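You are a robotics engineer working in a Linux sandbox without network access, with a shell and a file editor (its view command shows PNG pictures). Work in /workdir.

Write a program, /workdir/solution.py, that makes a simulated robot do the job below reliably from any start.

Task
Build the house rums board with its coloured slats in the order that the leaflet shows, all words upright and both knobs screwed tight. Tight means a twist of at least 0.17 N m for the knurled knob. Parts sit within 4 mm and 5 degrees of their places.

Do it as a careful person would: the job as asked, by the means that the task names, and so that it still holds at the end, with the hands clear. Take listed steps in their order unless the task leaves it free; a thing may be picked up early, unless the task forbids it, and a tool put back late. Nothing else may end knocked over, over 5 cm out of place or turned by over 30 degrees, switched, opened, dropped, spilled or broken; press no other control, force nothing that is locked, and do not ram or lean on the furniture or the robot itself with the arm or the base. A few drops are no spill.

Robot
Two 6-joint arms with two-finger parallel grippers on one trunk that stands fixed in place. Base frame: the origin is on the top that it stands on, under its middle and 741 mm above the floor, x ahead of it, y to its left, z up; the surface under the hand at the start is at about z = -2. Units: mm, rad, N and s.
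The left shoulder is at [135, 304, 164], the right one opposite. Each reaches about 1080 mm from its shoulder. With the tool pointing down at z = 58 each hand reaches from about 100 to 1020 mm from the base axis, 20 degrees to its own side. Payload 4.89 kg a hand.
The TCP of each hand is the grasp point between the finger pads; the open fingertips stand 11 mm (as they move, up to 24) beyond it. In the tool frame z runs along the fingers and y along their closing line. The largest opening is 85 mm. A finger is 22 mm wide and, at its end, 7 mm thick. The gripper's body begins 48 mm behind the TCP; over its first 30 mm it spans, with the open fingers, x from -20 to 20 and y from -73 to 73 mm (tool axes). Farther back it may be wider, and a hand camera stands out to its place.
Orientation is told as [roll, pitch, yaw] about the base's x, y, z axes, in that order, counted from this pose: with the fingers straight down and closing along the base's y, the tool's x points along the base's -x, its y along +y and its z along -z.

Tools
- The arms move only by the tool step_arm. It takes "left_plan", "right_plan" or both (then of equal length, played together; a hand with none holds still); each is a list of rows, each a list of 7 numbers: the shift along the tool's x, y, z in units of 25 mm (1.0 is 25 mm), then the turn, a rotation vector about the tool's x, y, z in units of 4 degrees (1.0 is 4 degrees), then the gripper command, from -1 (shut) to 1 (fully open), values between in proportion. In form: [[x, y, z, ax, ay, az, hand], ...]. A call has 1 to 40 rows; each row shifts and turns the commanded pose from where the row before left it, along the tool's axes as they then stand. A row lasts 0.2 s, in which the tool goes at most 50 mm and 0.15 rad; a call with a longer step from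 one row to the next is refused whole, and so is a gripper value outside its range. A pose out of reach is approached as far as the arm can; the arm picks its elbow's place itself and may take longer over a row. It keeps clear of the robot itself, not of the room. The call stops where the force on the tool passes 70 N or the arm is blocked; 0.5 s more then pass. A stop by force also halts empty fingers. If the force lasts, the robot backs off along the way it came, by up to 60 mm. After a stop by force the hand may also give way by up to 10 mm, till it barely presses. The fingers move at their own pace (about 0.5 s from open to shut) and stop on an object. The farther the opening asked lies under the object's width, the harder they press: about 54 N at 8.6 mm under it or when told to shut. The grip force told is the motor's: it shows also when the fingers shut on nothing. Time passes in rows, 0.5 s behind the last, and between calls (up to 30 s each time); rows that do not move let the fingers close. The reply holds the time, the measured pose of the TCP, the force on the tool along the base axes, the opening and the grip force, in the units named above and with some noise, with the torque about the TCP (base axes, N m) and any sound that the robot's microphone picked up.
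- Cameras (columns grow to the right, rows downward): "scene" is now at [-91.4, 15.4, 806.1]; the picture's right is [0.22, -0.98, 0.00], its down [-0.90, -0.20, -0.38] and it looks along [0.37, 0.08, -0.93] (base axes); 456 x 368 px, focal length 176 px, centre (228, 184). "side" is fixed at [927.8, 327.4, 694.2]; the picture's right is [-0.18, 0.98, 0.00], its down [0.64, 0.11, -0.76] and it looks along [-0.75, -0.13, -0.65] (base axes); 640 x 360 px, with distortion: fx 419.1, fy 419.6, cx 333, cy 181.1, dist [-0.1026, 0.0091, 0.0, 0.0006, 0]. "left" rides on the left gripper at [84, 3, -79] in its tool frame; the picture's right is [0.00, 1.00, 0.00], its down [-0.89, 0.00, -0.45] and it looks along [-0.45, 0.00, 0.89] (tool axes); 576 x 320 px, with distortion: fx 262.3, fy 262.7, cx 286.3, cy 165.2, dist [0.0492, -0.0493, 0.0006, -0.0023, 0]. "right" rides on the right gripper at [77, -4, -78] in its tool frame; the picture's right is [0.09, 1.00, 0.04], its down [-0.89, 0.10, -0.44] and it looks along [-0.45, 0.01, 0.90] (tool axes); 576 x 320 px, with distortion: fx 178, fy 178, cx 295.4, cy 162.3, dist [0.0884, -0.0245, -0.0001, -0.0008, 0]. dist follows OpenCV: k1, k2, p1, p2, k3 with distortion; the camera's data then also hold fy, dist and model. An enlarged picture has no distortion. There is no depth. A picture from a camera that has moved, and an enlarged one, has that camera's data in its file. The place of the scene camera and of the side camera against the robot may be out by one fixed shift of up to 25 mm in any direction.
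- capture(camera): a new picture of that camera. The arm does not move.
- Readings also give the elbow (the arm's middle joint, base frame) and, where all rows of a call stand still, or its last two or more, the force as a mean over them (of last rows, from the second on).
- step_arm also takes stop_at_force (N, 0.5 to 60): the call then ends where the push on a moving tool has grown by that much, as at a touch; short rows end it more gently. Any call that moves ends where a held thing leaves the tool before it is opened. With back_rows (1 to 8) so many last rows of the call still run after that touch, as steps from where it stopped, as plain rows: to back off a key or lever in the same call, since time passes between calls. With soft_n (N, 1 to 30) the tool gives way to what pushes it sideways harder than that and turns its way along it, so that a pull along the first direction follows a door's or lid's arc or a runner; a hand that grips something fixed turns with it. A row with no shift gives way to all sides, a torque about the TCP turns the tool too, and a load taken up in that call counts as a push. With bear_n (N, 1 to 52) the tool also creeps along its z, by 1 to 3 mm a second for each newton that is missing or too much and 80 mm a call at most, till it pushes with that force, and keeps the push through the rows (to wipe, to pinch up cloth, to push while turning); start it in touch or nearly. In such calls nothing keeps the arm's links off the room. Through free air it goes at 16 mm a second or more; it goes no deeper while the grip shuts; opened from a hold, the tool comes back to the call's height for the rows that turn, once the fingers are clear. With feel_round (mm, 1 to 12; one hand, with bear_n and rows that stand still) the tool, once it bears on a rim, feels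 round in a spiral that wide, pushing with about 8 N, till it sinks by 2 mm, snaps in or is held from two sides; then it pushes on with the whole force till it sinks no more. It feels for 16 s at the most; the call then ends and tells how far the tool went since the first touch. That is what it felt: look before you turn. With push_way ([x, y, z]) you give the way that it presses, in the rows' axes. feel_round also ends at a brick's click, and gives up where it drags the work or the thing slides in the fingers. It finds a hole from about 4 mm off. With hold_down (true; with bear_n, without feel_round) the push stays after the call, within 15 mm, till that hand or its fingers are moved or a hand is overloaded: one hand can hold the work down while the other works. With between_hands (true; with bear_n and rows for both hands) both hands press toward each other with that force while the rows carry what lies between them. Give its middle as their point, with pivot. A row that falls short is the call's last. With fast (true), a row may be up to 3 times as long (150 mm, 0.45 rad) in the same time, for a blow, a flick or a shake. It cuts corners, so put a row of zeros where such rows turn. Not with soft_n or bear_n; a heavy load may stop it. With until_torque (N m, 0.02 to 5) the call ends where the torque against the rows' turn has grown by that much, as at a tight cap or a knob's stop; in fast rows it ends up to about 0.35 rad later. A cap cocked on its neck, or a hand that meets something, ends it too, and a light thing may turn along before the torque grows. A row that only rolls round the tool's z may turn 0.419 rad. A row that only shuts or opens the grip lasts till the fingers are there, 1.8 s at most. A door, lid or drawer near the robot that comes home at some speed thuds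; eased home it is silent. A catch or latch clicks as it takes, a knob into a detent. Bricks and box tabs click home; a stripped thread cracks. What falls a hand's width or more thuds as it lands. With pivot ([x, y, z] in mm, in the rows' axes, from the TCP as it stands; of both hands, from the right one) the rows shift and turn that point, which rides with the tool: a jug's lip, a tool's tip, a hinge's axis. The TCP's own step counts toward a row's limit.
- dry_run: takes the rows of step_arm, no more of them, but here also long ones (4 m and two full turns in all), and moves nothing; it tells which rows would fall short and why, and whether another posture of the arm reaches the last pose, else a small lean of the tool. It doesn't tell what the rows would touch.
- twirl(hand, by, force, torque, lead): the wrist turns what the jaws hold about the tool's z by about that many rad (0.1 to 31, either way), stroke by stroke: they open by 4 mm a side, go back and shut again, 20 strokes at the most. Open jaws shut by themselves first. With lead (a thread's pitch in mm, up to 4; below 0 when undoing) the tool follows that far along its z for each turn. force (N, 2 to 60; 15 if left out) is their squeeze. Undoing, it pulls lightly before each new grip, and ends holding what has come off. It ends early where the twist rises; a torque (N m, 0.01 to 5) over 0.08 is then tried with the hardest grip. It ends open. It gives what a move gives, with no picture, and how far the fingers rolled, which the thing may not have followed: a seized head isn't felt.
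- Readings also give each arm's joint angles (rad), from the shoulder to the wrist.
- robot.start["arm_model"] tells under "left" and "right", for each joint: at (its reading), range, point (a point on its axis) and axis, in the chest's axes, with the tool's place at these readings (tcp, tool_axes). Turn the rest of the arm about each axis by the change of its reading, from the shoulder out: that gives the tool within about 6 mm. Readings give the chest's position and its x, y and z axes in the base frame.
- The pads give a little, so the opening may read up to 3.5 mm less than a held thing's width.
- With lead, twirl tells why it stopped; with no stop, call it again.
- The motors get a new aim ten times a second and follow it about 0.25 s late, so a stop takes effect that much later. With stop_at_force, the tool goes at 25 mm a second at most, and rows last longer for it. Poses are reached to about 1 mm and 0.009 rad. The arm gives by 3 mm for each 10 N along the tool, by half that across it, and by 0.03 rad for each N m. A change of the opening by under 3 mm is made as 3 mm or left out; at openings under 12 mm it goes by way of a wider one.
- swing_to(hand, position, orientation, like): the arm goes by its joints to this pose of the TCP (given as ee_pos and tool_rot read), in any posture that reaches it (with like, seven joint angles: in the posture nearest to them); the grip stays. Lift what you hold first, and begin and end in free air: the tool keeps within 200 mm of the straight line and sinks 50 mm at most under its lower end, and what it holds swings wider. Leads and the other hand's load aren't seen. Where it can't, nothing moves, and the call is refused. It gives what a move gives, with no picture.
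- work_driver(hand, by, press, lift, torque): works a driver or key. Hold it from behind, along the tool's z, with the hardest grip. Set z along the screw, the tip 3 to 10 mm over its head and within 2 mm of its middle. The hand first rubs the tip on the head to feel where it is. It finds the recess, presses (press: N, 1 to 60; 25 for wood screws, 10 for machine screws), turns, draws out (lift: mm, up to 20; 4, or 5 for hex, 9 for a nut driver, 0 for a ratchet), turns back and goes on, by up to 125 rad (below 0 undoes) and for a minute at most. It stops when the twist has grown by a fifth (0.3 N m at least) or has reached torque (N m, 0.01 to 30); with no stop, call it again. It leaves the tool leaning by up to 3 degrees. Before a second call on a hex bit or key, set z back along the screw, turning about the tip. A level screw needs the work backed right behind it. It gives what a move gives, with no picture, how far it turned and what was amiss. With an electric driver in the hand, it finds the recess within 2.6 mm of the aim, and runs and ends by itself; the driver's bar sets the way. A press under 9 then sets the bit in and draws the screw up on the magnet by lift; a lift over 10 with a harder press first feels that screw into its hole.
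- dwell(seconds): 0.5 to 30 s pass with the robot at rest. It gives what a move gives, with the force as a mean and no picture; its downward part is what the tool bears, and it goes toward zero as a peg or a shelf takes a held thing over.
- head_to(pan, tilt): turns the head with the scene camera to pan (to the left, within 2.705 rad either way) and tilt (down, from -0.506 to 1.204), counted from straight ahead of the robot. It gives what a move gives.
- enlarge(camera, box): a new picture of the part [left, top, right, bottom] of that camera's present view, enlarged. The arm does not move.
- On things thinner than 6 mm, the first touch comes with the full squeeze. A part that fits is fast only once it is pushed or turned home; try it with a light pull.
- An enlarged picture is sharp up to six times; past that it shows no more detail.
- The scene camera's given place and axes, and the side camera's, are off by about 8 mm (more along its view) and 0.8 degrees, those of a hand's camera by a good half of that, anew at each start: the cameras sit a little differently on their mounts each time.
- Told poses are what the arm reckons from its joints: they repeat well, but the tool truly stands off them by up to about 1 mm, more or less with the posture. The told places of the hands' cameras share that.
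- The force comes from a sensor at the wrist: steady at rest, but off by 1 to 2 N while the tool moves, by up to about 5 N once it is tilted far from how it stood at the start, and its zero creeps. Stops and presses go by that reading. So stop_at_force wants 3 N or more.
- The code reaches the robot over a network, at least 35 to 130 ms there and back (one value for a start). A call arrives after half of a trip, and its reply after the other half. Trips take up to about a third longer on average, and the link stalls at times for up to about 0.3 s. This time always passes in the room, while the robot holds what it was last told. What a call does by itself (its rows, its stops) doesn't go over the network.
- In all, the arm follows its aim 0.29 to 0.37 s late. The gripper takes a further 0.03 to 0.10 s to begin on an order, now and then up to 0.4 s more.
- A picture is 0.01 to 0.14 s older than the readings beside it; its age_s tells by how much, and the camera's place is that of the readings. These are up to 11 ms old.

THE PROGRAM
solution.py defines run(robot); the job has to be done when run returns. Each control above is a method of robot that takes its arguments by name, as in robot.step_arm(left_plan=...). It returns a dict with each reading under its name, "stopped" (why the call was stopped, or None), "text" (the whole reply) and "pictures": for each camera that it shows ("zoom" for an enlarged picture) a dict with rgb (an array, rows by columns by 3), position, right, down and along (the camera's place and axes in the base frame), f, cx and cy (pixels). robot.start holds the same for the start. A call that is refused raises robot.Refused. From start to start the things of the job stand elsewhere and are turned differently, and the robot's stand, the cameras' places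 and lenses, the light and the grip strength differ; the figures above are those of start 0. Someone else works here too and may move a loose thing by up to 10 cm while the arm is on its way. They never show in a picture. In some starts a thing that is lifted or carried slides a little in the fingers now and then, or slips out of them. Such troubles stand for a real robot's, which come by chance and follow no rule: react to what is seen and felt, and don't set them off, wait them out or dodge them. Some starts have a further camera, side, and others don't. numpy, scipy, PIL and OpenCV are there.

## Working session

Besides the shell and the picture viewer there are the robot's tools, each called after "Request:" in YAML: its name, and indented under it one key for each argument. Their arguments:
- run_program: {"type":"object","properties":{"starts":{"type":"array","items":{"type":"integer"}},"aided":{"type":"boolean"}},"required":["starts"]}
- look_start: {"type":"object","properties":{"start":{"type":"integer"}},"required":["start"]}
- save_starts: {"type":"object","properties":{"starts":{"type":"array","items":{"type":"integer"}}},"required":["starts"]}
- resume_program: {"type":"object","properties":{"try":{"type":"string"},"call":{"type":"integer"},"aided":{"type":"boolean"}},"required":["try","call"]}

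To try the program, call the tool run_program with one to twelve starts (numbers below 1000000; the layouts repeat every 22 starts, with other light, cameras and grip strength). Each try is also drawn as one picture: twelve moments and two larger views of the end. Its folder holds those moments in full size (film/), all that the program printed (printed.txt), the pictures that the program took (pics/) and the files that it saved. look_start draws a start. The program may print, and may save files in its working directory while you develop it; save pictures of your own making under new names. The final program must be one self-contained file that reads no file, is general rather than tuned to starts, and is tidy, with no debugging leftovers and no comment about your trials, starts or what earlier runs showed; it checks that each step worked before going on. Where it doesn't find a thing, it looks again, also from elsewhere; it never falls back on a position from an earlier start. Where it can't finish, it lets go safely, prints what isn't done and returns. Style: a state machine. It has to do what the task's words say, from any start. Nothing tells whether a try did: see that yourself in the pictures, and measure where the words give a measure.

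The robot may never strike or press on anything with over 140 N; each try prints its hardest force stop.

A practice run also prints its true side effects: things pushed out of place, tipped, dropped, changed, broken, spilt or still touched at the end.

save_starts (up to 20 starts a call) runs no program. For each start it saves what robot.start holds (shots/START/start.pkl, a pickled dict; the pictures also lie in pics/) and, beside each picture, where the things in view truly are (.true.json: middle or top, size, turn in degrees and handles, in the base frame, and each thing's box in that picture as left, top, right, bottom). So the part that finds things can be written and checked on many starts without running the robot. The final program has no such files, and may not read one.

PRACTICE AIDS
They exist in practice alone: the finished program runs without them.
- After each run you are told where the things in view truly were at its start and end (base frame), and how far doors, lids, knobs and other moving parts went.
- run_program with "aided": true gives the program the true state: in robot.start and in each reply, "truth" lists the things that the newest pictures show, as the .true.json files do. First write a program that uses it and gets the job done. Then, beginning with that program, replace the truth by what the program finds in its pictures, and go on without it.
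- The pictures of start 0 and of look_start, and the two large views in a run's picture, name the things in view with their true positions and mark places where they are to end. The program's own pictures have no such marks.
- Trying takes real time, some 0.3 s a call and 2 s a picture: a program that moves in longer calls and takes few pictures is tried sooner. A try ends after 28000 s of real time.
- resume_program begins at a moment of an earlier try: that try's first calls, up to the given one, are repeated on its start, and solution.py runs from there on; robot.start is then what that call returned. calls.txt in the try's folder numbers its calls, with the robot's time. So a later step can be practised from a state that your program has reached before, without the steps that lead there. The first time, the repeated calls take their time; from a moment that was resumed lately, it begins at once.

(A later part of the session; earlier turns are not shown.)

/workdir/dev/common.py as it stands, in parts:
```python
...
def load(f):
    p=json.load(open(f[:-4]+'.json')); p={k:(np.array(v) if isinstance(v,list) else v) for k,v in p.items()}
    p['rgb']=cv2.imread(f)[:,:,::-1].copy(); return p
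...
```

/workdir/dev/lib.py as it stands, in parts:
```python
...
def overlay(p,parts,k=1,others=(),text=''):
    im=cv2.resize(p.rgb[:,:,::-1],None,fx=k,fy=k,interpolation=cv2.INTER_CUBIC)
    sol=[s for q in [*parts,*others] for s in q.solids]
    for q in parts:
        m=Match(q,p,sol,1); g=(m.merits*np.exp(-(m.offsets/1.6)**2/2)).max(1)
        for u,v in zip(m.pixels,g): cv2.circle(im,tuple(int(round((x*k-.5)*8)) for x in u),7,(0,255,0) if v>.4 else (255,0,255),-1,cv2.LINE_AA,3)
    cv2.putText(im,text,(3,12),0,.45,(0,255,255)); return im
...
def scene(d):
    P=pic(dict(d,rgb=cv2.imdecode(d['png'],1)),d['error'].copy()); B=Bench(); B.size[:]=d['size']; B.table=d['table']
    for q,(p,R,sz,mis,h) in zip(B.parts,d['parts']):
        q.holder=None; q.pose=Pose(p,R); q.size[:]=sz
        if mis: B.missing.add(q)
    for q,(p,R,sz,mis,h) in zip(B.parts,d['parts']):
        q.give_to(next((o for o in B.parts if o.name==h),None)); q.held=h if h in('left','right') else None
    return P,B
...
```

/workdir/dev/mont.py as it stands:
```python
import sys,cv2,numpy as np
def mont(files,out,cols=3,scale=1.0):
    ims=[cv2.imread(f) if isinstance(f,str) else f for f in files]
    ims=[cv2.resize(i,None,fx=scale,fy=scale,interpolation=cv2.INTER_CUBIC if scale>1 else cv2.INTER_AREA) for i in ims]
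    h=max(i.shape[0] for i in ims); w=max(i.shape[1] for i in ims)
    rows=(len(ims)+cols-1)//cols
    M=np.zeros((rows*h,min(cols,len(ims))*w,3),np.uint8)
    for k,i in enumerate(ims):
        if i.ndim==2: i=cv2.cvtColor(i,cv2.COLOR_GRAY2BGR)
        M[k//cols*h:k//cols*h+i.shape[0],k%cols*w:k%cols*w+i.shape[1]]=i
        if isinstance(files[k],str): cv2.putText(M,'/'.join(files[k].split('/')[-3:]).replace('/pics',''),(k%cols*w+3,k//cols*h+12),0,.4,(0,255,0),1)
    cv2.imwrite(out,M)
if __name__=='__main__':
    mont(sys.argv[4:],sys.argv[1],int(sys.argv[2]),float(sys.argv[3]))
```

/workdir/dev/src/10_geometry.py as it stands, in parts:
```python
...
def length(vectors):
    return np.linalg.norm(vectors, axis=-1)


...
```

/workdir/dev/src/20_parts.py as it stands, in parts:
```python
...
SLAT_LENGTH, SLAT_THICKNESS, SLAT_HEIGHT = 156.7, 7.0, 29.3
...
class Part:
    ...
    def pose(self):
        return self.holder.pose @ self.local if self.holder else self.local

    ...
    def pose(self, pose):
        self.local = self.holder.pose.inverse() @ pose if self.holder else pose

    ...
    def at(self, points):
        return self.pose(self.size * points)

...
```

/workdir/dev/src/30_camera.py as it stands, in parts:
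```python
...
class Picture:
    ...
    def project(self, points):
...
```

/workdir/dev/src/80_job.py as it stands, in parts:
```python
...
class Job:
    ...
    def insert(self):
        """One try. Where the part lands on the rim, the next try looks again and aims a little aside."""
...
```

```bash
cd /workdir && sed -n 270,550p dev/src/80_job.py; cat dev/h_debug.py dev/h_drop.py dev/lib.py
```

```text
        arm.travel(part.pose @ grip.tool @ HOVER)
        return self.grasp if self.sight(arm, part) < 15 else self.choose

    def grasp(self):
        arm, grip, step, part = self.plan.arm, self.plan.grip, self.step, self.step.part
        if arm.feel(part.pose @ grip.tool @ Pose(-40 * Z), part.pose @ grip.tool):
            raise Setback(f"the fingers met something on the way to the {part.name}")
        if self.sight(arm, part) > 6:
            raise Setback(f"the {part.name} has moved")
        if part.shape is KNOB and step.seated(step.entry):
            self.tries = 0
            return self.screw
        if abs(arm.grip(0) - grip.width) > 3.5:
            raise Setback(f"the fingers missed the {part.name}")
        self.bench.uproot(part)
        # The pads centre and square the part between them; along them it stays as it stood.
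        miss = arm.pose.inverse() @ part.pose @ grip.tool
        arm.load, arm.hold, part.holder = part, grip, arm
        part.local = Pose(miss.p * (1, 0, 1), turn(turn_vector(miss.R) * Y)) @ grip.tool.inverse()
        if arm.partner.load is part:
            arm.partner.let_go()
            arm.partner.move(arm.partner.aim @ HOVER, step=15)
            arm.partner.park()
        else:
            arm.rise(LIFT)
        return self.carry

    # States: taking it on.

    @property
    def seat(self):
        return self.step.frame @ self.plan.seat

    @property
    def height(self):
        """Of the part over its seat."""
        return self.step.part.pose.p[2] - self.seat.p[2]

    def tool_for(self, height):
        """The tool's pose that holds the part at a height over its seat."""
        return self.seat.shifted(height * Z) @ self.step.part.local.inverse()

    def shift_to(self, height):
        """The same by a mere shift, which the arm makes more exactly."""
        return self.plan.arm.aim.shifted(self.seat.p + height * Z - self.step.part.pose.p)

    def fit_in_hand(self, views):
        """Finds how the part sits in the fingers, in which it may have slid down or tipped."""
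        arm, part = self.plan.arm, self.step.part
        large = part.shape is not KNOB      # a small part's distance from the camera doesn't show
        spread = np.multiply(IN_HAND, (large or self.gauged, 1, not self.gauged, large, large, large))
        start, pads = part.pose, arm.pose @ Pose(12 * Z)
        guesses = [start.shifted(-slide * Z) for slide in ((0,) if self.gauged else (0, 5, 10, 15))]
        lever = np.cross(Z, part.middle - pads.p) @ pads.R[:, 1]
        if part.shape is not KNOB:
            most = 8 if abs(lever) > 30 else 2
            guesses += [start.turned(np.copysign(0.05, lever) * count * pads.R[:, 1], pads.p)
                        for count in range(-2, most + 1) if count]
        tries = []
        for part.pose in guesses:
            self.bench.refine(part, views, spread, (3, 2, 1), pads)
            support = np.mean([self.bench.support([part], view) for view in views])
            tries.append((support - 0.003 * length(part.pose.p - start.p) - 0.1 * start.angle_to(part.pose), part.pose))
        part.pose = max(tries, key=first)[1]

    def carry(self):
        self.tries, self.gauged = 0, False
        self.step.part.haunts.append(self.seat)
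        return {BOARD: self.offer, OTHER_HAND: self.hand_over, TABLE: self.set_down}[self.plan.target]

    def hold_over_seat(self, height):
        arm = self.plan.arm
        arm.travel(self.tool_for(height))
        self.fit_in_hand([arm.camera.capture(), self.head_view([arm.load])])
        arm.move(self.tool_for(height))

    def hand_over(self):
        """Holds the part out, upright, for the other hand to take."""
        giver = self.plan.arm
        self.hold_over_seat(0)
        plan = Planner(self.step).best([giver.partner], BOARD, giver.balls(giver.pose, giver.width))
        if not plan:
            raise Setback(f"the other hand doesn't reach the {giver.load.name}")
        self.plan = plan
        return self.approach

    def set_down(self):
        arm, step = self.plan.arm, self.step
        self.hold_over_seat(70)
        if not arm.feel(self.tool_for(-5), force=4, step=3) or self.height > 6:
            raise Setback(f"the {step.part.name} does not stand on the table")
        arm.let_go()
        step.part.give_to(None)
        step.part.pose, self.detour = self.seat, None
        step.failures.clear()
        arm.rise(40, step=15)
        return self.locate

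    # States: putting it in.

    def offer(self):
        """Takes the part to beside the board, and looks at both from there."""
        bench, arm, step = self.bench, self.plan.arm, self.step
        clear = bench.table + step.size * (SOCKET_FLOOR + STUD_TOP) + 30 - self.seat.p[2]
        room = Room(arm, bench.obstacles([step.part]))
        sides = [self.tool_for(clear) @ Pose(side * 55 * Y) for side in (-1, 1)]
        sides.sort(key=lambda pose: length(level(pose.p) - WORK_MIDDLE))
        arm.travel(next((pose for pose in sides if room.reaches(pose, load=arm.load_points)), self.tool_for(clear)))
        before, view = self.seat, arm.camera.capture()
        if not bench.track(bench.foot, view):
            raise Setback("the foot is not where it was")
        if length(self.seat.p - before.p) > 15:
            return self.choose
        views = [view, self.head_view([step.part, *bench.with_riders(bench.foot)])]
        bench.refine(bench.foot, views, also=[numbers_freedom(self.head.error, HEAD_DRIFT)])
        self.fit_in_hand(views)
        arm.move(self.tool_for(clear))
        return self.gauge if step.part.shape is KNOB else self.align

    def confirm_board(self):
        """Returns a picture from the hand and one from the head, if the board still stands where it stood."""
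        bench = self.bench
        views = [self.plan.arm.camera.capture(), self.head_view([self.step.part, *bench.with_riders(bench.foot)])]
        if max(bench.support(bench.landmarks(bench.foot), view) for view in views) < 0.4:
            raise Setback("the foot is not where it was")
        return views

    def gauge(self):
        """A knob sinks only a little onto its stud. A touch on the rail gives the height to compare that with."""
        arm, knob = self.plan.arm, self.step.part
        inward = 0.45 * level(self.bench.foot.pose.p - self.seat.p)
        arm.move(self.shift_to(self.height).shifted(inward))
        if not (arm.feel(self.shift_to(4).shifted(inward)) or arm.feel(self.shift_to(-12).shifted(inward), force=4, step=3)):
            raise Setback("the knob does not touch the rail")
        knob.pose, self.gauged = knob.pose.shifted(-self.height * Z), True
        arm.rise(self.step.entry + self.step.look_height, step=15)
        return self.align

    def align(self):
        arm, step = self.plan.arm, self.step
        if arm.feel(self.shift_to(step.entry + step.look_height)):
            arm.rise(step.look_height)
        views = [arm.camera.close_up(step.joint()), *self.confirm_board()]
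        step.fit_joint(views, [numbers_freedom(self.head.error, HEAD_DRIFT)])
        self.fit_in_hand(views)
        if self.tool_for(0).angle_to(arm.pose) > 0.015:
            arm.feel(self.tool_for(step.entry + step.look_height))
        return self.insert

    def insert(self):
        """One try. Where the part lands on the rim, the next try looks again and aims a little aside."""
        arm, step = self.plan.arm, self.step
        nudge = step.play * turn(arm.aim.yaw * Z) @ (*NUDGES[self.tries], 0)
        if not arm.feel(self.shift_to(step.entry + 3).shifted(nudge)):
            arm.feel(self.shift_to(step.entry - 8).shifted(nudge), force=4, step=3)
        if self.height < step.entry - 1.8:
            if step.part.shape is KNOB:
                self.tries = 0
                return self.screw
            arm.feel(arm.aim.shifted(((step.release or -5) - self.height) * Z), force=8)
            if self.height < step.entry - 20:
                return self.release
        self.gauged = step.part.shape is KNOB or step.part.shape is POST and self.height > step.entry - 1.8
        if self.gauged:
            step.part.pose = step.part.pose.shifted(min(0, step.entry - self.height) * Z)
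        arm.rise(max(4, step.entry + 4 - self.height))
        self.tries += 1
        if self.tries == len(NUDGES):
            raise Setback(f"the {step.part.name} does not go in")
        return self.align

    def screw(self):
        """Runs the knob down its thread."""
        arm, knob = self.plan.arm, self.step.part
        arm.load = None
        knob.give_to(self.bench.foot)
        self.tries += 1
        if self.tries > 7:
            raise Setback("the knob does not get tight")
        stopped = arm.twirl(by=20, lead=1.0, torque=0.15)
        if arm.width < self.plan.grip.width - 5:
            self.miss(knob)
        return self.tighten if stopped else self.screw

    def tighten(self):
        """Turns on bit by bit till the twist is there, leaning on the board so that it doesn't turn along."""
        arm = self.plan.arm
        arm.travel(fingers_down(arm.aim.p, arm.polar(arm.aim)[0] + 1.8), 0)
        if abs(arm.grip(0) - self.plan.grip.width) > 3.5:
            self.miss(self.step.part)
        twists = [0, arm.bear(7)]
        while np.mean(twists[-2:]) < TIGHT and len(twists) < 30:
            twists.append(arm.bear(0, 0.04 if twists[-1] > TIGHT else 0.12))
        arm.bear(-7)
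        return self.release if np.mean(twists[-2:]) >= TIGHT else self.screw

    def release(self):
        arm, step = self.plan.arm, self.step
        if arm.load:
            self.confirm_board()
        arm.let_go()
        step.part.give_to(self.bench.foot)
        step.part.pose = self.seat
        arm.rise(max(40, step.entry + 10), step=15)
        return self.check

    # States: checking, and ending.

    def board_views(self):
        """The board aslant from the front or the back, and from the head."""
        bench, foot = self.bench, self.bench.foot
        board = [*bench.with_riders(foot), *([self.step.part] if self.step else [])]
        yaws = foot.pose.yaw + np.radians((90, -90))
        camera = self.look_at(foot.at(110 * Z), 340, yaws, (-0.45, 0))
        views = [camera.close_up(np.vstack([part.corners for part in board]))] if camera else []
        views.append(self.head_view(board))
        if not bench.track(foot, views[0]):
            raise Setback("the foot is not where it was")
        bench.refine(foot, views, also=[numbers_freedom(self.head.error, HEAD_DRIFT)])
        return views

    def sits_well(self, step, views):
        part, board = step.part, Pose(step.part.middle, self.bench.foot.pose.R)
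        self.bench.refine(part, views, (step.play, 0.6 * step.play, 3, 0.004, 0.01, 0.01), (5, 3, 2), board)
        return step.seated() and max(self.bench.support([part], view) for view in views) > part.shape.sure

    def check(self):
        step = self.step
        step.part.give_to(self.bench.foot)
        if not self.sits_well(step, self.board_views()):
            self.miss(step.part)
        step.done, self.setbacks = True, 0
        return self.locate if self.step else self.inspect

    def inspect(self):
        """Compares the finished board with the leaflet."""
        views = self.board_views()
        rows = [step for step in self.steps if step.part.shape is SLAT]
        order = pair_colours(self.wanted, [views[0].shade_of(step.part.flesh) for step in rows])
        for step in self.steps:
            step.done = rows[order[rows.index(step)]] is step if step in rows else self.sits_well(step, views)
        return self.finish

    def recover(self):
        """Frees the hands, and starts again with a look at how things stand now."""
        if self.plan and self.step:
            self.step.failures[self.plan[:3]] += 1
        self.plan = None
        for arm in sorted(self.arms, key=lambda arm: bool(arm.load)):
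            if arm.load and abs(arm.grip(0) - arm.hold.width) > 5:
                self.bench.lose(arm.load)
                self.step.failures.clear()
                arm.load = None
            if not arm.load and arm.opening == 0:
                arm.let_go()
            if not arm.parked:
                arm.follow([arm.aim.shifted(40 * Z) if arm.load else arm.aim @ HOVER], step=6)
        return self.survey if self.head in self.calibrated else self.find_foot

    def finish(self):
        """Puts down what is still held, clears the hands away, and tells what isn't done."""
        for arm in sorted(self.arms, key=lambda arm: bool(arm.load)):
            with suppress(Setback, self.robot.Refused):
                if arm.load:
                    self.step.failures.clear()
                    self.plan = Planner(self.step).best([arm], TABLE)
                    if self.plan:
                        self.hold_over_seat(70)
                    arm.feel(arm.aim.shifted((self.bench.table - 5 - arm.load.corners[:, 2].min()) * Z), step=3)
                arm.let_go()
                arm.park()
        undone = [step.name for step in self.steps if not step.done] if self.steps else ["all of the board"]
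        print(f"Not done: {', '.join(undone)}." if undone else "The board is built.")


def run(robot):
    Job(robot).run()


# ===== debug harness =====
import pickle, time, traceback
np.set_printoptions(precision=1, suppress=True, linewidth=220)
class Spy:
    def __init__(s, r): s.r = r; s.start = r.start; s.Refused = r.Refused; s.T = []; s.n = 0; s.t = 0; s.log = open('log.txt', 'w')
    def __getattr__(s, name):
        f = getattr(s.r, name)
        def call(**k):
            s.n += 1; r = f(**k); s.t = r.get('time', s.t)
            if name in ('capture', 'enlarge'): s.T = r.get('truth') or []
            side = k.get('hand') or ('left' if 'left_plan' in k else 'right')
            if name in ('step_arm', 'twirl', 'dwell', 'swing_to') or name == 'dry_run' and 'short' in r['text']:
                extra = [l[:170] for l in r['text'].split('\n') if not l.startswith(('left_', 'right_', 'time', 'chest', 'head', 'left joints', 'right joints'))][:3]
                L('   #%d %s %s' % (s.n, name, side[0]), {a: b for a, b in k.items() if 'plan' not in a and a != 'hand'} or '', *([r[side + '_' + x] for x in ('ee_pos', 'tool_rot', 'force', 'moment', 'width')] if side + '_width' in r else []), *extra)
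            return r
        return call
def L(*a): print(*a, file=SPY.log, flush=True)
NAMES = dict(post='grooved', slat=' slat', knob='knob', rail='rail', foot='foot')
def miss(part):
    ts = [t for t in SPY.T if NAMES.get(part.name, part.name) in t['name']]
    if not ts: return ''
    t = min(ts, key=lambda t: length(part.middle - t['centre']))
    return 'ERR %s yaw %.1f tilt est %.1f true %s %s' % (part.pose.R.T @ (part.middle - t['centre']), np.degrees(wrap(2 * (part.pose.yaw - np.radians(t['yaw']))) / 2), np.degrees(np.arccos(np.clip(part.pose.R[2, 2], -1, 1))), t['tilt'], t['name'][:4])
SHOTS = []
def shot(self, data, _f=Camera._picture):
    p = _f(self, data)
    if JOB.__dict__.get('bench'):
        B = JOB.bench
        SHOTS.append(dict(n=SPY.n, cam=self.name, state=STATE[0], png=cv2.imencode('.png', p.rgb)[1], position=p.told.p, right=p.told.R[:, 0], down=p.told.R[:, 1], along=p.told.R[:, 2], f=p.focal[0], fy=p.focal[1], cx=p.centre[0], cy=p.centre[1], dist=p.distortion,
            covers=[(b.inward.p, b.inward.R, b.half) for b in p.covers], error=self.error.copy(), truth=SPY.T, size=B.size[0], table=B.table, tools=[(a.pose.p, a.pose.R, a.width) for a in JOB.arms],
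            parts=[(q.pose.p, q.pose.R, q.size[0], q in B.missing, getattr(q.holder, 'name', None) or getattr(q.holder, 'side', None)) for q in B.parts]))
    return p
Camera._picture = shot
DEPTH = [0]
def wrap_fit(name):
    f = getattr(Bench, name)
    def g(self, part, *a, **k):
        before = part.pose; DEPTH[0] += 1
        try: r = f(self, part, *a, **k)
        finally: DEPTH[0] -= 1
        if not DEPTH[0]:
            d = before.inverse() @ part.pose
            L('  ', name, part.name, '%.2f' % r, 'moved', d.p, np.degrees(turn_vector(d.R)), miss(part))
        return r
    setattr(Bench, name, g)
for _n in ('refine', 'search', 'find', 'identify'): wrap_fit(_n)
def fih(self, views, _f=Job.fit_in_hand):
    part = self.step.part; before = part.pose; DEPTH[0] += 1
    try: _f(self, views)
    finally: DEPTH[0] -= 1
    d = before.inverse() @ part.pose
    L('   inhand', part.name, ['%.2f' % self.bench.support([part], v) for v in views], 'moved', d.p, np.degrees(turn_vector(d.R)), miss(part))
Job.fit_in_hand = fih
def cb(self, _f=Job.confirm_board):
    v = _f(self); L('   confirm', ['%.2f' % self.bench.support(self.bench.landmarks(self.bench.foot), x) for x in v]); return v
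Job.confirm_board = cb
def best(self, arms, target, giver=None, _f=Planner.best):
    t0 = time.process_time(); p = _f(self, arms, target, giver)
    L('   plan', target, 'cpu %.1f' % (time.process_time() - t0), *([p.arm.side, 'at', p.grip.tool.p, 'x', p.grip.tool.R[:, 0], 'z', p.grip.tool.R[:, 2], 'seat', (self.step.frame @ p.seat).p, 'polar', p.arm.polar(self.delivery(p)[0])] if p else [None]))
    if p and target != BOARD: print(self.step.name, target, end='; ')
    return p
Planner.best = best
def lose(self, part, _f=Bench.lose):
    if isinstance(part.holder, Arm):
        SPY.capture(camera='scene'); ts = [t for t in SPY.T if NAMES.get(part.name, part.name) in t['name']]
        msg = 'DROP', part.name, 'from', part.middle.round(), [(t['centre'], t['yaw'], t['tilt']) for t in ts if t['tilt'] > 3 or len(ts) < 3]; L(*msg); print(*msg)
    _f(self, part)
Bench.lose = lose
STATE = ['']
def wrap_state(name):
    f = getattr(Job, name)
    def g(self):
        STATE[0] = name + (' ' + self.step.name if self.step else ''); L('==', STATE[0], 'call', SPY.n, 't %.0f' % SPY.t)
        try: return f(self)
        except Exception as e:
            L('!!', repr(e)); print(SPY.n, STATE[0], end=' '); raise
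    setattr(Job, name, g)
for _n in STATES if 'STATES' in dir() else 'find_foot calibrate_hand calibrate_head set_down survey read choose locate look_around approach grasp carry gauge align insert screw tighten release check inspect finish recover hand_over examine make_room offer'.split():
    if hasattr(Job, _n): wrap_state(_n)
def run(robot):
    global SPY, JOB
    SPY = Spy(robot); t0 = time.time(); JOB = Job.__new__(Job)
    try:
        JOB.__init__(SPY); JOB.run()
    except Setback: pass
    except Exception: print(traceback.format_exc()[-900:]); L(traceback.format_exc())
    finally:
        print('calls', SPY.n, 't %.0f real %.0f cpu %.0f' % (SPY.t, time.time() - t0, time.process_time()))
        pickle.dump(SHOTS, open('shots.pkl', 'wb'))

# forced drops: the fingers open by themselves during a carry
import random
DROPS = {}
def _step(self, poses, _f=Arm._step, **options):
    step = JOB.__dict__.get('steps') and JOB.step
    if self.load and self.opening == 0 and step and step.name in DROPS and len(poses) > 1:
        DROPS[step.name] -= len(poses)
        if DROPS[step.name] <= 0:
            i = max(1, len(poses) + DROPS.pop(step.name)); rows = self._rows(poses[:i] + [poses[i - 1]] * 2)
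            for r in rows[i - 1:]: r[6] = 2 * max(13, self.width + 4) / 85 - 1
            self.parked = False; self.reply = SPY.step_arm(**{self.side + '_plan': rows}); print('FORCED', step.name, end='; ')
            return 'forced drop'
    return _f(self, poses, **options)
Arm._step = _step
def run(robot, _f=run):
    rnd = random.Random(int(robot.start['left_ee_pos'][0] * 10 + robot.start['pictures']['scene']['f'] * 100))
    for name in [rnd.choice(['slat 1', 'slat 2', 'slat 3', 'slat 4', 'slat 5']), rnd.choice(['post 1', 'post 2', 'rail', 'rail']), rnd.choice(['knob 1', 'knob 2'])]:
        DROPS[name] = rnd.randrange(6, 24)
    _f(robot)
import glob,pickle,sys,time
sys.path.insert(0,'/workdir/dev')
for _f in sorted(glob.glob('/workdir/dev/src/*.py')): exec(compile(open(_f).read(),_f,'exec'))
from mont import mont
np.set_printoptions(precision=2,suppress=True,linewidth=200)
def data(s): return pickle.load(open(f'/workdir/dev/data/{s}.pkl','rb'))
def pic(d,err):
    cov=[]
    for p,R,h in d.get('covers',[]):
        b=Box(Pose(),-h,h); b.inward=Pose(p,R); cov.append(b)
    return Picture(d,err,cov)
def things(D,n): return [t for t in D['truth'] if n in t['name']]
def tpose(t): return upright([*t['centre'][:2],t['foot_top_z'][0]],np.radians(t['yaw']))
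def overlay(p,parts,k=1,others=(),text=''):
    im=cv2.resize(p.rgb[:,:,::-1],None,fx=k,fy=k,interpolation=cv2.INTER_CUBIC)
    sol=[s for q in [*parts,*others] for s in q.solids]
    for q in parts:
        m=Match(q,p,sol,1); g=(m.merits*np.exp(-(m.offsets/1.6)**2/2)).max(1)
        for u,v in zip(m.pixels,g): cv2.circle(im,tuple(int(round((x*k-.5)*8)) for x in u),7,(0,255,0) if v>.4 else (255,0,255),-1,cv2.LINE_AA,3)
    cv2.putText(im,text,(3,12),0,.45,(0,255,255)); return im
Picture.colours=lambda self,points:sample(self.rgb.astype(np.float32), self.project(points))
Match.support=property(lambda m:m.hits/max(1,len(m.points)))
def shots(run): return pickle.load(open(f'/workdir/runs/{run}/shots.pkl','rb'))
def scene(d):
    P=pic(dict(d,rgb=cv2.imdecode(d['png'],1)),d['error'].copy()); B=Bench(); B.size[:]=d['size']; B.table=d['table']
    for q,(p,R,sz,mis,h) in zip(B.parts,d['parts']):
        q.holder=None; q.pose=Pose(p,R); q.size[:]=sz
        if mis: B.missing.add(q)
    for q,(p,R,sz,mis,h) in zip(B.parts,d['parts']):
        q.give_to(next((o for o in B.parts if o.name==h),None)); q.held=h if h in('left','right') else None
    return P,B
class FakeRobot:
    Refused=KeyError
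    def __init__(s,st): s.start=pickle.load(open(f'/workdir/shots/{st%22}/start.pkl','rb'))
    def capture(s,camera): return s.start
    def dry_run(s,**k): return {'text':''}
def fake_job(run,state):
    d=[d for d in shots(run) if d['state']==state][-1]; P,B=scene(d); J=Job(FakeRobot(int(run.split('start')[1]))); J.bench=B
    for a in J.arms: a.aim=a.rest; a.parked=True
    return J,B,P
```

```bash
cd /workdir && cat dev/t_hand0.py dev/t_hand.py dev/lg.sh dev/sh.py dev/ed.py; ls runs | tail -50 | tr '\n' ' '; df -h /workdir | tail -1
```

```text
from lib import *
NAMES = dict(post='grooved', slat=' slat', knob='knob', rail='rail')
out=[]
for f in sorted(glob.glob('/workdir/runs/027_*')+glob.glob('/workdir/runs/03*')):
    r=f.split('/')[-1]
    try: S=shots(r)
    except Exception: continue
    for i,d in enumerate(S):
        if d['state'].startswith('offer') and S[i-1]['state'].startswith('grasp') and i+4<len(S) and S[i+1]['state']==d['state'] and all(x['state'].startswith('align') for x in S[i+2:i+5]):
            out.append(dict(run=r,shots=S[i:i+5]))
pickle.dump(out,open('hand.pkl','wb')); print(len(out))
from lib import *
from multiprocessing import Pool
class NS:
    def __init__(s,**k): s.__dict__.update(k)
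cv2.setNumThreads(1)
NAMES = dict(post='grooved', slat=' slat', knob='knob', rail='rail')
H=pickle.load(open('hand.pkl','rb'))
def centre(p): return p.at((p.shape.low+p.shape.high)/2)
def err(part,ds,tool):
    ts=[t for d in ds for t in d['truth'] if NAMES[part.name] in t['name']]
    t=min(ts,key=lambda t:length(centre(part)-t['centre']),default=None)
    if t is None or length(centre(part)-t['centre'])>30: return np.full(5,np.nan)
    e=tool.R.T@(centre(part)-t['centre']); return np.array([*e,np.degrees(np.arccos(np.clip(part.pose.R[2,2],-1,1))),t['tilt']])
def one(k):
    h=H[k]; d=h['shots'][0]; P,B=scene(d); part=[q for q in B.parts if q.held][0]; a=('right','left').index(part.held)
    arm=NS(pose=Pose(*d['tools'][a][:2])); part.give_to(arm); l0=part.local
    J=NS(plan=NS(arm=arm),step=NS(part=part),gauged=False,bench=B); res=[err(part,h['shots'][:2],arm.pose)]; mv=[]
    for ds in h['shots'][:2],h['shots'][2:]:
        if part.shape is KNOB and mv: res.append(res[-1]); mv.append(mv[-1]); break
        arm.pose=Pose(*ds[0]['tools'][a][:2]); V=[scene(x)[0] for x in ds]
        B.refine(B.foot,V,also=[numbers_freedom(V[-1].error,HEAD_DRIFT)])
        Job.fit_in_hand(J,V); res.append(err(part,ds,arm.pose))
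        m=Pose(-12*Z)@part.local@l0.inverse()@Pose(12*Z); mv.append([*m.p,np.degrees(turn_vector(m.R)[1])])
    return part.name,np.array(res),np.array(mv)
def report():
    R=Pool(2).map(one,range(len(H)))
    for name in NAMES:
        I=[k for k,r in enumerate(R) if r[0]==name and np.isfinite(r[1][0,0])]
        calm=[k for k in I if abs(R[k][1][0,2])<3.2 and R[k][1][0,4]<=1]
        M=np.array([R[k][2] for k in calm]); E=np.array([R[k][1] for k in calm])
        print(name,len(calm),'moved rms',np.sqrt((M[:,1]**2).mean(0)),'max',abs(M[:,1]).max(0),'err rms before',np.sqrt(np.nanmean(E[:,0,:3]**2,0)),'after',np.sqrt(np.nanmean(E[:,2,:3]**2,0)))
        for k in I:
            if k not in calm: print('   ',k,H[k]['run'],*[x.round(1) for x in R[k][1]],R[k][2][1].round(1))
if __name__=='__main__': report()
#!/bin/bash
# lg.sh run from to
sed -n "/$2/,/${3:-NEVER}/p" /workdir/runs/$1/log.txt | sed "s/step_arm //; s/{'stop_at_force': \([0-9.]*\)}/F\1/; s/stopped in row \([0-9]*\) .*force on the tool changed.*/TOUCH/; s/tilt est 0.0 true 0//; s/, /,/g; s/  */ /g; s/\[ /[/g; s/ \]/]/g" | cut -c1-${W:-190}
from lib import *
# sh.py cols scale run:n[,n..][r]   (r = raw)
ims=[]
for a in sys.argv[3:]:
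    run,ns=a.split(':'); S=shots(run)
    for n in ns.split(','):
        raw=n.endswith('r'); d=[d for d in S if d['n']<=int(n.rstrip('r'))][-1]; P,B=scene(d)
        ims.append(overlay(P,[] if raw else B.known(),float(sys.argv[2]),text=f"{run} #{d['n']} {d['state']}"))
mont(ims,'/workdir/dev/m.png',int(sys.argv[1]),1)
def sub(f,a,b):
    f='/workdir/dev/src/'+f+'.py' if '/' not in f else f
    s=open(f).read(); assert s.count(a)==1,(f,s.count(a),a); open(f,'w').write(s.replace(a,b))
def between(f,a,b,new):
    f='/workdir/dev/src/'+f+'.py' if '/' not in f else f
    s=open(f).read(); i=s.index(a); j=s.index(b,i) if b else len(s); open(f,'w').write(s[:i]+new+s[j:])
022_start13 022_start15 022_start19 022_start20 022_start21 022_start7 022_start8 022_start9 023_start1 024_start0 024_start11 024_start14 024_start16 024_start17 024_start18 024_start2 024_start21 024_start3 024_start4 024_start5 024_start6 025_start1 026_start13 027_start1 027_start12 027_start13 027_start19 027_start7 027_start8 028_start1 028_start20 028_start23 028_start35 028_start5 029_start0 029_start1 029_start13 029_start20 030_start0 030_start11 030_start12 030_start14 030_start16 030_start17 030_start2 030_start21 030_start3 030_start4 030_start5 030_start6 /dev/vda        252G  7.2G   74G   9% /
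```

```bash
cd /workdir && W=200 bash dev/lg.sh 030_start17 "approach slat 3" "recover" | head -70
```

```text
== approach slat 3 call 185 t 289
 #186 l [370.7,362.4,111.4] [0.003,0.0,1.4] [-0.1,-0.2,0.2] [0.02,-0.01,-0.01] 26.0
 refine slat block 0.82 moved [-1.3 -0.7 0.] [0. 0. 0.] ERR [-1.3 0.3 0.] yaw 0.0 slat
 search slat block 0.82 moved [-0. -0. 0.] [0. 0. -0.] ERR [-1.3 0.3 0.] yaw 0.0 slat
 refine slat 0.89 moved [0.3 0.1 -0.] [0. 0. 0.1] ERR [-0.2 0.5 0.] yaw 0.1 coff
== grasp slat 3 call 188 t 297
 #189 l F5 [371.6,359.3,36.6] [0.002,0.0,1.396] [-0.5,-0.4,0.1] [0.05,-0.06,0.0] 26.0
 refine slat block 0.69 moved [-0.3 -0.2 -0.] [0. 0. 0.1] ERR [-1.6 0.1 0.] yaw 0.1 slat
 search slat block 0.69 moved [-0. 0. 0.] [0. 0. 0.] ERR [-1.6 0.1 0.] yaw 0.1 slat
 refine slat 0.85 moved [0.2 0.1 -0.] [0. 0. -0.1] ERR [-0.3 0.5 0.] yaw 0.1 coff
 #192 l [371.3,359.3,36.5] [0.003,0.0,1.395] [-2.3,0.0,-0.5] [0.04,-0.07,-0.06] 6.9
 #193 l [371.4,359.4,72.7] [0.002,0.0,1.396] [0.0,-0.4,-1.1] [0.07,0.01,-0.01] 6.4
== carry slat 3 call 193 t 306
== offer slat 3 call 193 t 306
 #195 l [374.4,56.1,282.7] [-0.007,-0.002,0.391] [0.5,-0.4,0.1] [0.07,0.07,-0.01] 6.4
 refine foot 0.62 moved [-0.9 -0.8 0.] [0. 0. -0.3] ERR [-0.8 0.7 0.4] yaw -0.4 boar
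 search foot 0.62 moved [-0. -0. 0.] [0. 0. -0.] ERR [-0.8 0.7 0.4] yaw -0.4 boar
 refine foot 0.62 moved [0. 0.1 0.] [0. 0. 0.2] ERR [-0.8 0.8 0.4] yaw -0.2 boar
 inhand slat ['0.86','0.72'] moved [3.3 -0.3 -0.9] [-0.1 0. 0.2] ERR [3.4 -0.2 -0.7] yaw -0.4 tilt est 0.5 true 0 coff
 #198 l [350.3,105.7,282.1] [-0.007,-0.002,0.384] [0.5,-0.5,-0.4] [0.07,0.06,-0.01] 6.4
== align slat 3 call 198 t 312
 #199 l F5 [349.4,105.2,221.9] [-0.007,0.0,0.384] [-0.6,-0.3,0.1] [0.05,-0.08,0.01] 6.4
 confirm ['0.59','0.83']
 refine foot 0.68 moved [-0.3 -0.5 0.] [0. 0. 0.] ERR [-1. 0.3 0.4] yaw -0.2 boar
 inhand slat ['0.86','0.86','0.51'] moved [1.7 0.2 -0.3] [0.1 0. 0.1] ERR [5.1 0.2 -0.8] yaw 0.3 tilt est 0.3 true 0 coff
== insert slat 3 call 202 t 316
 #203 l F5 [347.4,104.2,217.7] [-0.007,-0.002,0.382] [0.0,0.0,0.8] [0.01,0.0,0.0] 6.4
 #204 l F4 [347.3,103.8,212.7] [-0.007,0.0,0.382] [-0.8,0.0,0.4] [0.0,-0.07,-0.01] 6.4 TOUCH
 #205 l F8 [347.2,103.6,211.8] [-0.005,0.002,0.382] [-0.3,0.2,0.8] [-0.06,0.03,-0.01] 6.4 TOUCH
 #206 l [347.5,103.6,218.4] [-0.005,0.0,0.382] [0.0,0.6,-0.8] [-0.07,0.0,-0.02] 6.4
== align slat 3 call 206 t 321
 #207 l F5 [348.4,104.7,221.4] [-0.005,0.0,0.382] [-0.3,0.0,0.3] [0.0,-0.04,-0.01] 6.4
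 confirm ['0.59','0.83']
 refine foot 0.69 moved [0.2 0.4 0.] [0. 0. 0.] ERR [-0.8 0.7 0.4] yaw -0.2 boar
 inhand slat ['0.86','0.86','0.50'] moved [1. 0.2 -0.5] [0.1 0.6 0.1] ERR [6. -0.1 -1.7] yaw 0.2 tilt est 0.6 true 1 coff
== insert slat 3 call 210 t 322
 #211 l F5 [346.2,103.5,217.8] [-0.007,0.0,0.382] [-1.0,-0.4,-0.1] [0.06,-0.14,0.0] 6.4
 #212 l F4 [346.8,103.4,211.4] [-0.005,0.004,0.382] [-0.2,0.2,0.9] [-0.06,0.07,0.0] 6.4 TOUCH
 #213 l F8 [346.6,102.8,210.3] [-0.005,0.002,0.382] [-0.4,-0.2,-0.5] [0.03,-0.05,-0.01] 6.4 TOUCH
 #214 l [347.1,103.3,219.3] [0.002,-0.002,0.382] [-0.2,0.0,-1.0] [0.0,-0.01,-0.01] 6.4
== align slat 3 call 214 t 327
 #215 l F5 [347.0,103.9,221.1] [0.002,-0.002,0.382] [-0.2,0.3,-1.2] [-0.04,-0.03,-0.01] 6.4
 confirm ['0.54','0.82']
 refine foot 0.64 moved [-0.9 -0.1 0.] [0. 0. 0.] ERR [-1.8 0.5 0.4] yaw -0.2 boar
 inhand slat ['0.82','0.82','0.47'] moved [1.3 -0.2 -0.7] [0.1 0.8 0.1] ERR [7.3 0.2 -2.6] yaw 0.3 tilt est 1.4 true 2 coff
 #219 l F5 [344.1,102.6,222.2] [-0.009,-0.028,0.373] [1.1,0.2,0.1] [0.02,0.04,0.01] 6.4
== insert slat 3 call 219 t 330
 #220 l F5 [341.9,102.2,219.3] [-0.007,-0.028,0.373] [3.0,1.6,0.7] [-0.01,-0.09,0.0] 6.4
 #221 l F4 [342.8,102.1,212.6] [-0.009,-0.028,0.375] [3.7,1.5,0.6] [0.0,-0.01,-0.01] 6.4 TOUCH
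 #222 l F8 [342.7,102.3,212.1] [-0.01,-0.021,0.375] [3.4,1.3,0.0] [0.01,-0.09,0.03] 6.4 TOUCH
 #223 l [341.6,102.1,219.1] [-0.003,-0.031,0.368] [3.3,1.8,-1.5] [-0.06,-0.16,0.02] 6.4
== align slat 3 call 223 t 334
 #224 l F5 [343.6,102.1,223.4] [-0.004,-0.026,0.368] [0.1,0.1,0.0] [-0.01,-0.03,-0.01] 6.4
 confirm ['0.41','0.57']
 refine foot 0.45 moved [-1.7 -1.4 0.] [0. 0. 0.] ERR [-2.4 1.9 0.4] yaw 1.8 boar
 inhand slat ['0.78','0.79','0.56'] moved [3.3 -0.2 3.5] [-0.3 -2. 0.] ERR [10. -0.4 0.3] yaw 0.6 tilt est 2.1 true 1 coff
 #228 l F5 [341.1,100.1,218.0] [0.001,0.009,0.368] [3.2,1.7,-0.5] [-0.03,-0.07,0.0] 6.4
== insert slat 3 call 228 t 337
 #229 l F5 [343.0,100.5,216.1] [0.003,0.01,0.368] [3.2,1.1,0.9] [0.05,-0.04,0.0] 6.4
 #230 l F4 [343.9,100.6,208.6] [0.001,0.01,0.368] [2.1,1.0,2.1] [-0.01,-0.06,0.0] 6.4 TOUCH
 #231 l F8 [343.7,101.0,207.0] [-0.002,0.017,0.368] [2.8,1.1,0.0] [-0.03,-0.08,0.04] 6.4 TOUCH
 #232 l [343.1,100.4,216.3] [0.0,0.009,0.368] [2.7,0.8,-0.9] [0.12,-0.19,-0.01] 6.4
== align slat 3 call 232 t 342
 #233 l F5 [341.6,99.9,218.0] [0.0,0.009,0.37] [3.4,0.6,-1.6] [0.11,-0.13,0.03] 6.4
 confirm ['0.37','0.55']
 refine foot 0.48 moved [0.6 -0.5 0.] [0. 0. 0.] ERR [-0.9 1. -0.6] yaw 1.8 boar
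 inhand slat ['0.80','0.80','0.55'] moved [3.9 0.1 3.2] [-0.3 -1.6 -0.1] ERR [14. 0.3 2.3] yaw 0.5 tilt est 1.7 true 5 coff
 #237 l F5 [338.8,98.4,215.5] [0.006,0.035,0.377] [2.6,1.3,0.5] [-0.09,-0.1,0.05] 6.4
== insert slat 3 call 237 t 344
 #238 l F5 [338.6,94.9,212.2] [0.005,0.038,0.375] [-0.3,0.3,0.5] [-0.04,-0.04,0.0] 6.4
```

```bash
cd /workdir/dev && python3 sh.py 2 1.5 030_start17:196,197,200,201,202,191
```

```text
(no output)
```

View /workdir/dev/m.png

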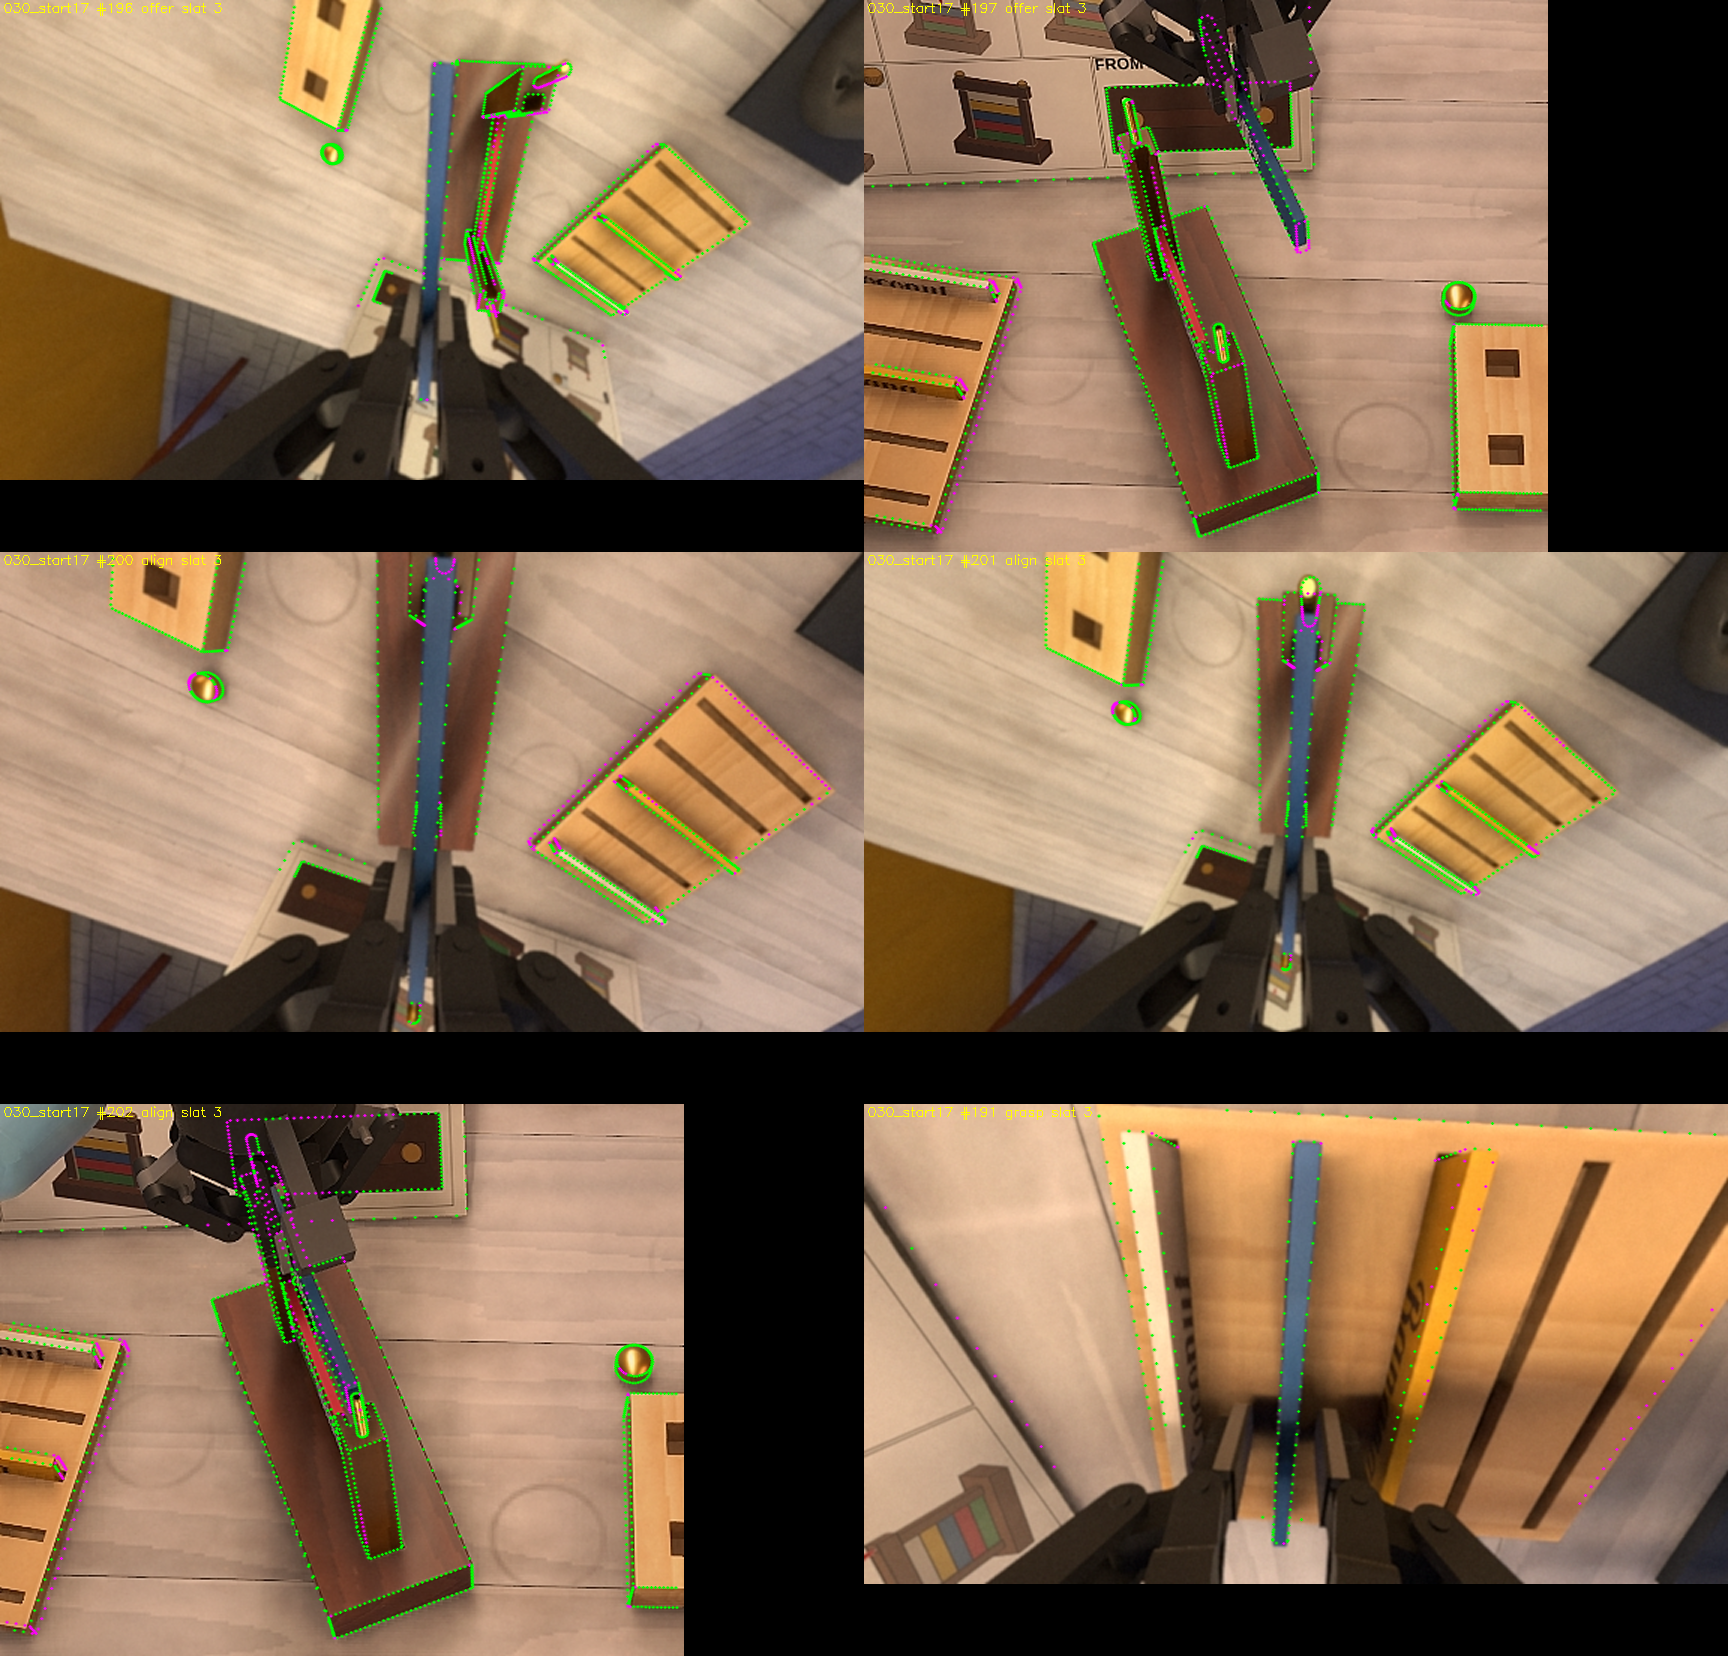

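```bash
cd /workdir && W=170 bash dev/lg.sh 030_start14 "offer slat 2" "recover" | head -40; cd dev; cat > /tmp/a.py <<'E'
import sys; sys.path.insert(0,'/workdir/dev')
from lib import *
H=pickle.load(open('/workdir/dev/hand.pkl','rb')); ims=[]; seen=set()
for h in H:
    d=h['shots'][0]; P,B=scene(d); part=[q for q in B.parts if q.held][0]
    if part.name!='slat' or (h['run'],part.held) in seen: continue
    seen.add((h['run'],part.held))
    ends=[part.at(np.array([s*SLAT_LENGTH/2,0,SLAT_HEIGHT])) for s in (-1,1)]; e=min(ends,key=lambda e:length(e-P.pose.p))
    u=P.project(e); k=3; im=overlay(P,[part],k); im=cv2.copyMakeBorder(im,200,200,200,200,0)
    x,y=(u*k+200).astype(int); c=im[y-100:y+100,x-80:x+80].copy(); cv2.putText(c,h['run'][:3]+'_'+h['run'][9:]+part.held[0]+' %.3f'%B.size[0],(2,12),0,.4,(0,0,0)); ims.append(c)
mont(ims,'/workdir/dev/m.png',8,1)
E
python3 /tmp/a.py
```

```text
== offer slat 2 call 243 t 423
 #245 l [417.2,123.9,283.2] [0.0,0.0,0.724] [0.2,0.2,0.4] [-0.05,0.03,0.0] 6.8
 refine foot 0.70 moved [0.3 0.5 0.] [0. 0. -0.2] ERR [0.6 -0. 0.2] yaw 0.2 boar
 search foot 0.70 moved [0. 0. 0.] [0. 0. -0.] ERR [0.6 -0. 0.2] yaw 0.2 boar
 refine foot 0.70 moved [0. -0. 0.] [0. 0. 0.1] ERR [0.6 -0. 0.2] yaw 0.3 boar
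 inhand slat ['0.85','0.67'] moved [3.3 0.1 -12.6] [-0. -2. -0.2] ERR [2.1 -0.4 -1.7] yaw 0.3 tilt est 1.8 true 5 hibi
 #248 l [379.0,165.2,295.2] [-0.002,0.028,0.724] [0.2,0.4,0.2] [-0.05,0.01,-0.02] 6.8
== align slat 2 call 248 t 430
 #249 l F5 [378.2,165.2,233.3] [-0.002,0.028,0.724] [-0.1,0.3,0.5] [-0.05,-0.01,0.0] 6.8
 confirm ['0.68','0.82']
 refine foot 0.77 moved [-0.8 -0.3 0.] [0. 0. 0.] ERR [-0.2 -0.3 0.2] yaw 0.3 boar
 inhand slat ['0.73','0.72','0.69'] moved [1.9 -0.4 1.7] [-0.2 -1.3 -0.] ERR [3.6 0.2 0.6] yaw 0.3 tilt est 1.5 true 3 hibi
 #253 l F5 [378.6,164.4,231.1] [0.009,0.054,0.724] [0.4,0.6,0.4] [-0.08,0.05,0.0] 6.8
== insert slat 2 call 253 t 435
 #254 l F5 [377.3,162.8,227.6] [0.009,0.054,0.724] [0.3,0.9,0.6] [-0.14,0.03,0.01] 6.8
 #255 l F4 [377.3,162.8,224.1] [0.008,0.059,0.724] [0.7,1.0,-0.2] [-0.05,0.01,-0.01] 6.8 TOUCH
 #256 l [377.6,162.9,229.1] [0.008,0.059,0.724] [0.6,0.3,-0.2] [-0.05,0.08,-0.02] 6.8
== align slat 2 call 256 t 438
 #257 l F5 [377.5,164.1,231.2] [0.002,0.054,0.724] [0.4,0.3,0.6] [-0.06,0.04,-0.01] 6.8
 confirm ['0.70','0.83']
 refine foot 0.75 moved [0.3 -0.4 0.] [0. 0. 0.] ERR [0.1 -0.7 0.2] yaw 0.3 boar
 inhand slat ['0.73','0.71','0.67'] moved [2.1 -0.2 -0.6] [-0.1 0.5 0.] ERR [6.5 -0.1 -0.5] yaw 0.3 tilt est 0.5 true 2 hibi
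== insert slat 2 call 260 t 439
 #261 l F5 [376.6,162.9,228.8] [0.002,0.054,0.724] [0.1,0.4,0.2] [-0.06,0.01,0.01] 6.8
 #262 l F4 [375.4,161.5,226.5] [0.002,0.054,0.724] [0.5,0.5,0.8] [-0.11,0.09,-0.01] 6.8 TOUCH
 #263 l [375.8,162.8,230.7] [0.002,0.052,0.724] [0.4,0.5,0.0] [-0.09,0.06,0.0] 6.8
== align slat 2 call 263 t 443
 #264 l F5 [376.5,161.7,231.8] [0.002,0.054,0.724] [0.3,0.4,0.1] [-0.08,0.03,-0.01] 6.8
 confirm ['0.62','0.83']
 refine foot 0.73 moved [-0.4 0.5 0.] [0. 0. 0.] ERR [-0.3 -0.2 0.2] yaw 0.3 boar
 inhand slat ['0.70','0.70','0.65'] moved [5. 0.1 1.8] [-0.1 -2.6 -0.1] ERR [10.6 -0.2 0.3] yaw 0.3 tilt est 2.1 true 1 hibi
 #268 l F5 [373.8,161.0,230.2] [0.007,0.082,0.724] [2.7,2.4,-1.1] [0.12,-0.16,0.0] 6.8
== insert slat 2 call 268 t 445
 #269 l F5 [371.3,158.4,227.1] [0.007,0.091,0.725] [3.3,3.1,1.8] [0.0,0.05,-0.01] 6.8
 #270 l F4 [371.7,159.1,223.6] [0.007,0.089,0.724] [3.2,3.0,1.5] [0.02,-0.03,-0.02] 6.8 TOUCH
 #271 l [371.4,158.4,227.3] [0.007,0.082,0.725] [3.1,3.0,-2.0] [0.11,-0.19,-0.01] 6.8
== align slat 2 call 271 t 448
 #272 l F5 [373.0,160.2,229.8] [0.007,0.082,0.725] [2.9,2.8,-1.4] [0.13,-0.23,-0.02] 6.8
 confirm ['0.50','0.69']
 refine foot 0.60 moved [-1.8 0. 0.] [0. 0. 0.] ERR [-2.2 -0.2 0.2] yaw 0.3 boarTraceback (most recent call last):
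  File "/tmp/a.py", line 10, in <module>
    x,y=(u*k+200).astype(int); c=im[y-100:y+100,x-80:x+80].copy(); cv2.putText(c,h['run'][:3]+'_'+h['run'][9:]+part.held[0]+' %.3f'%B.size[0],(2,12),0,.4,(0,0,0)); ims.append(c)
                                                                   ~~~~~~~~~~~^^^^^^^^^^^^^^^^^^^^^^^^^^^^^^^^^^^^^^^^^^^^^^^^^^^^^^^^^^^^^^^^^^^^^^^^^^^^^^^^^^^^
cv2.error: OpenCV(4.12.0) :-1: error: (-5:Bad argument) in function 'putText'
> Overload resolution failed:
>  - Layout of the output array img is incompatible with cv::Mat
>  - Expected Ptr<cv::UMat> for argument 'img'
```

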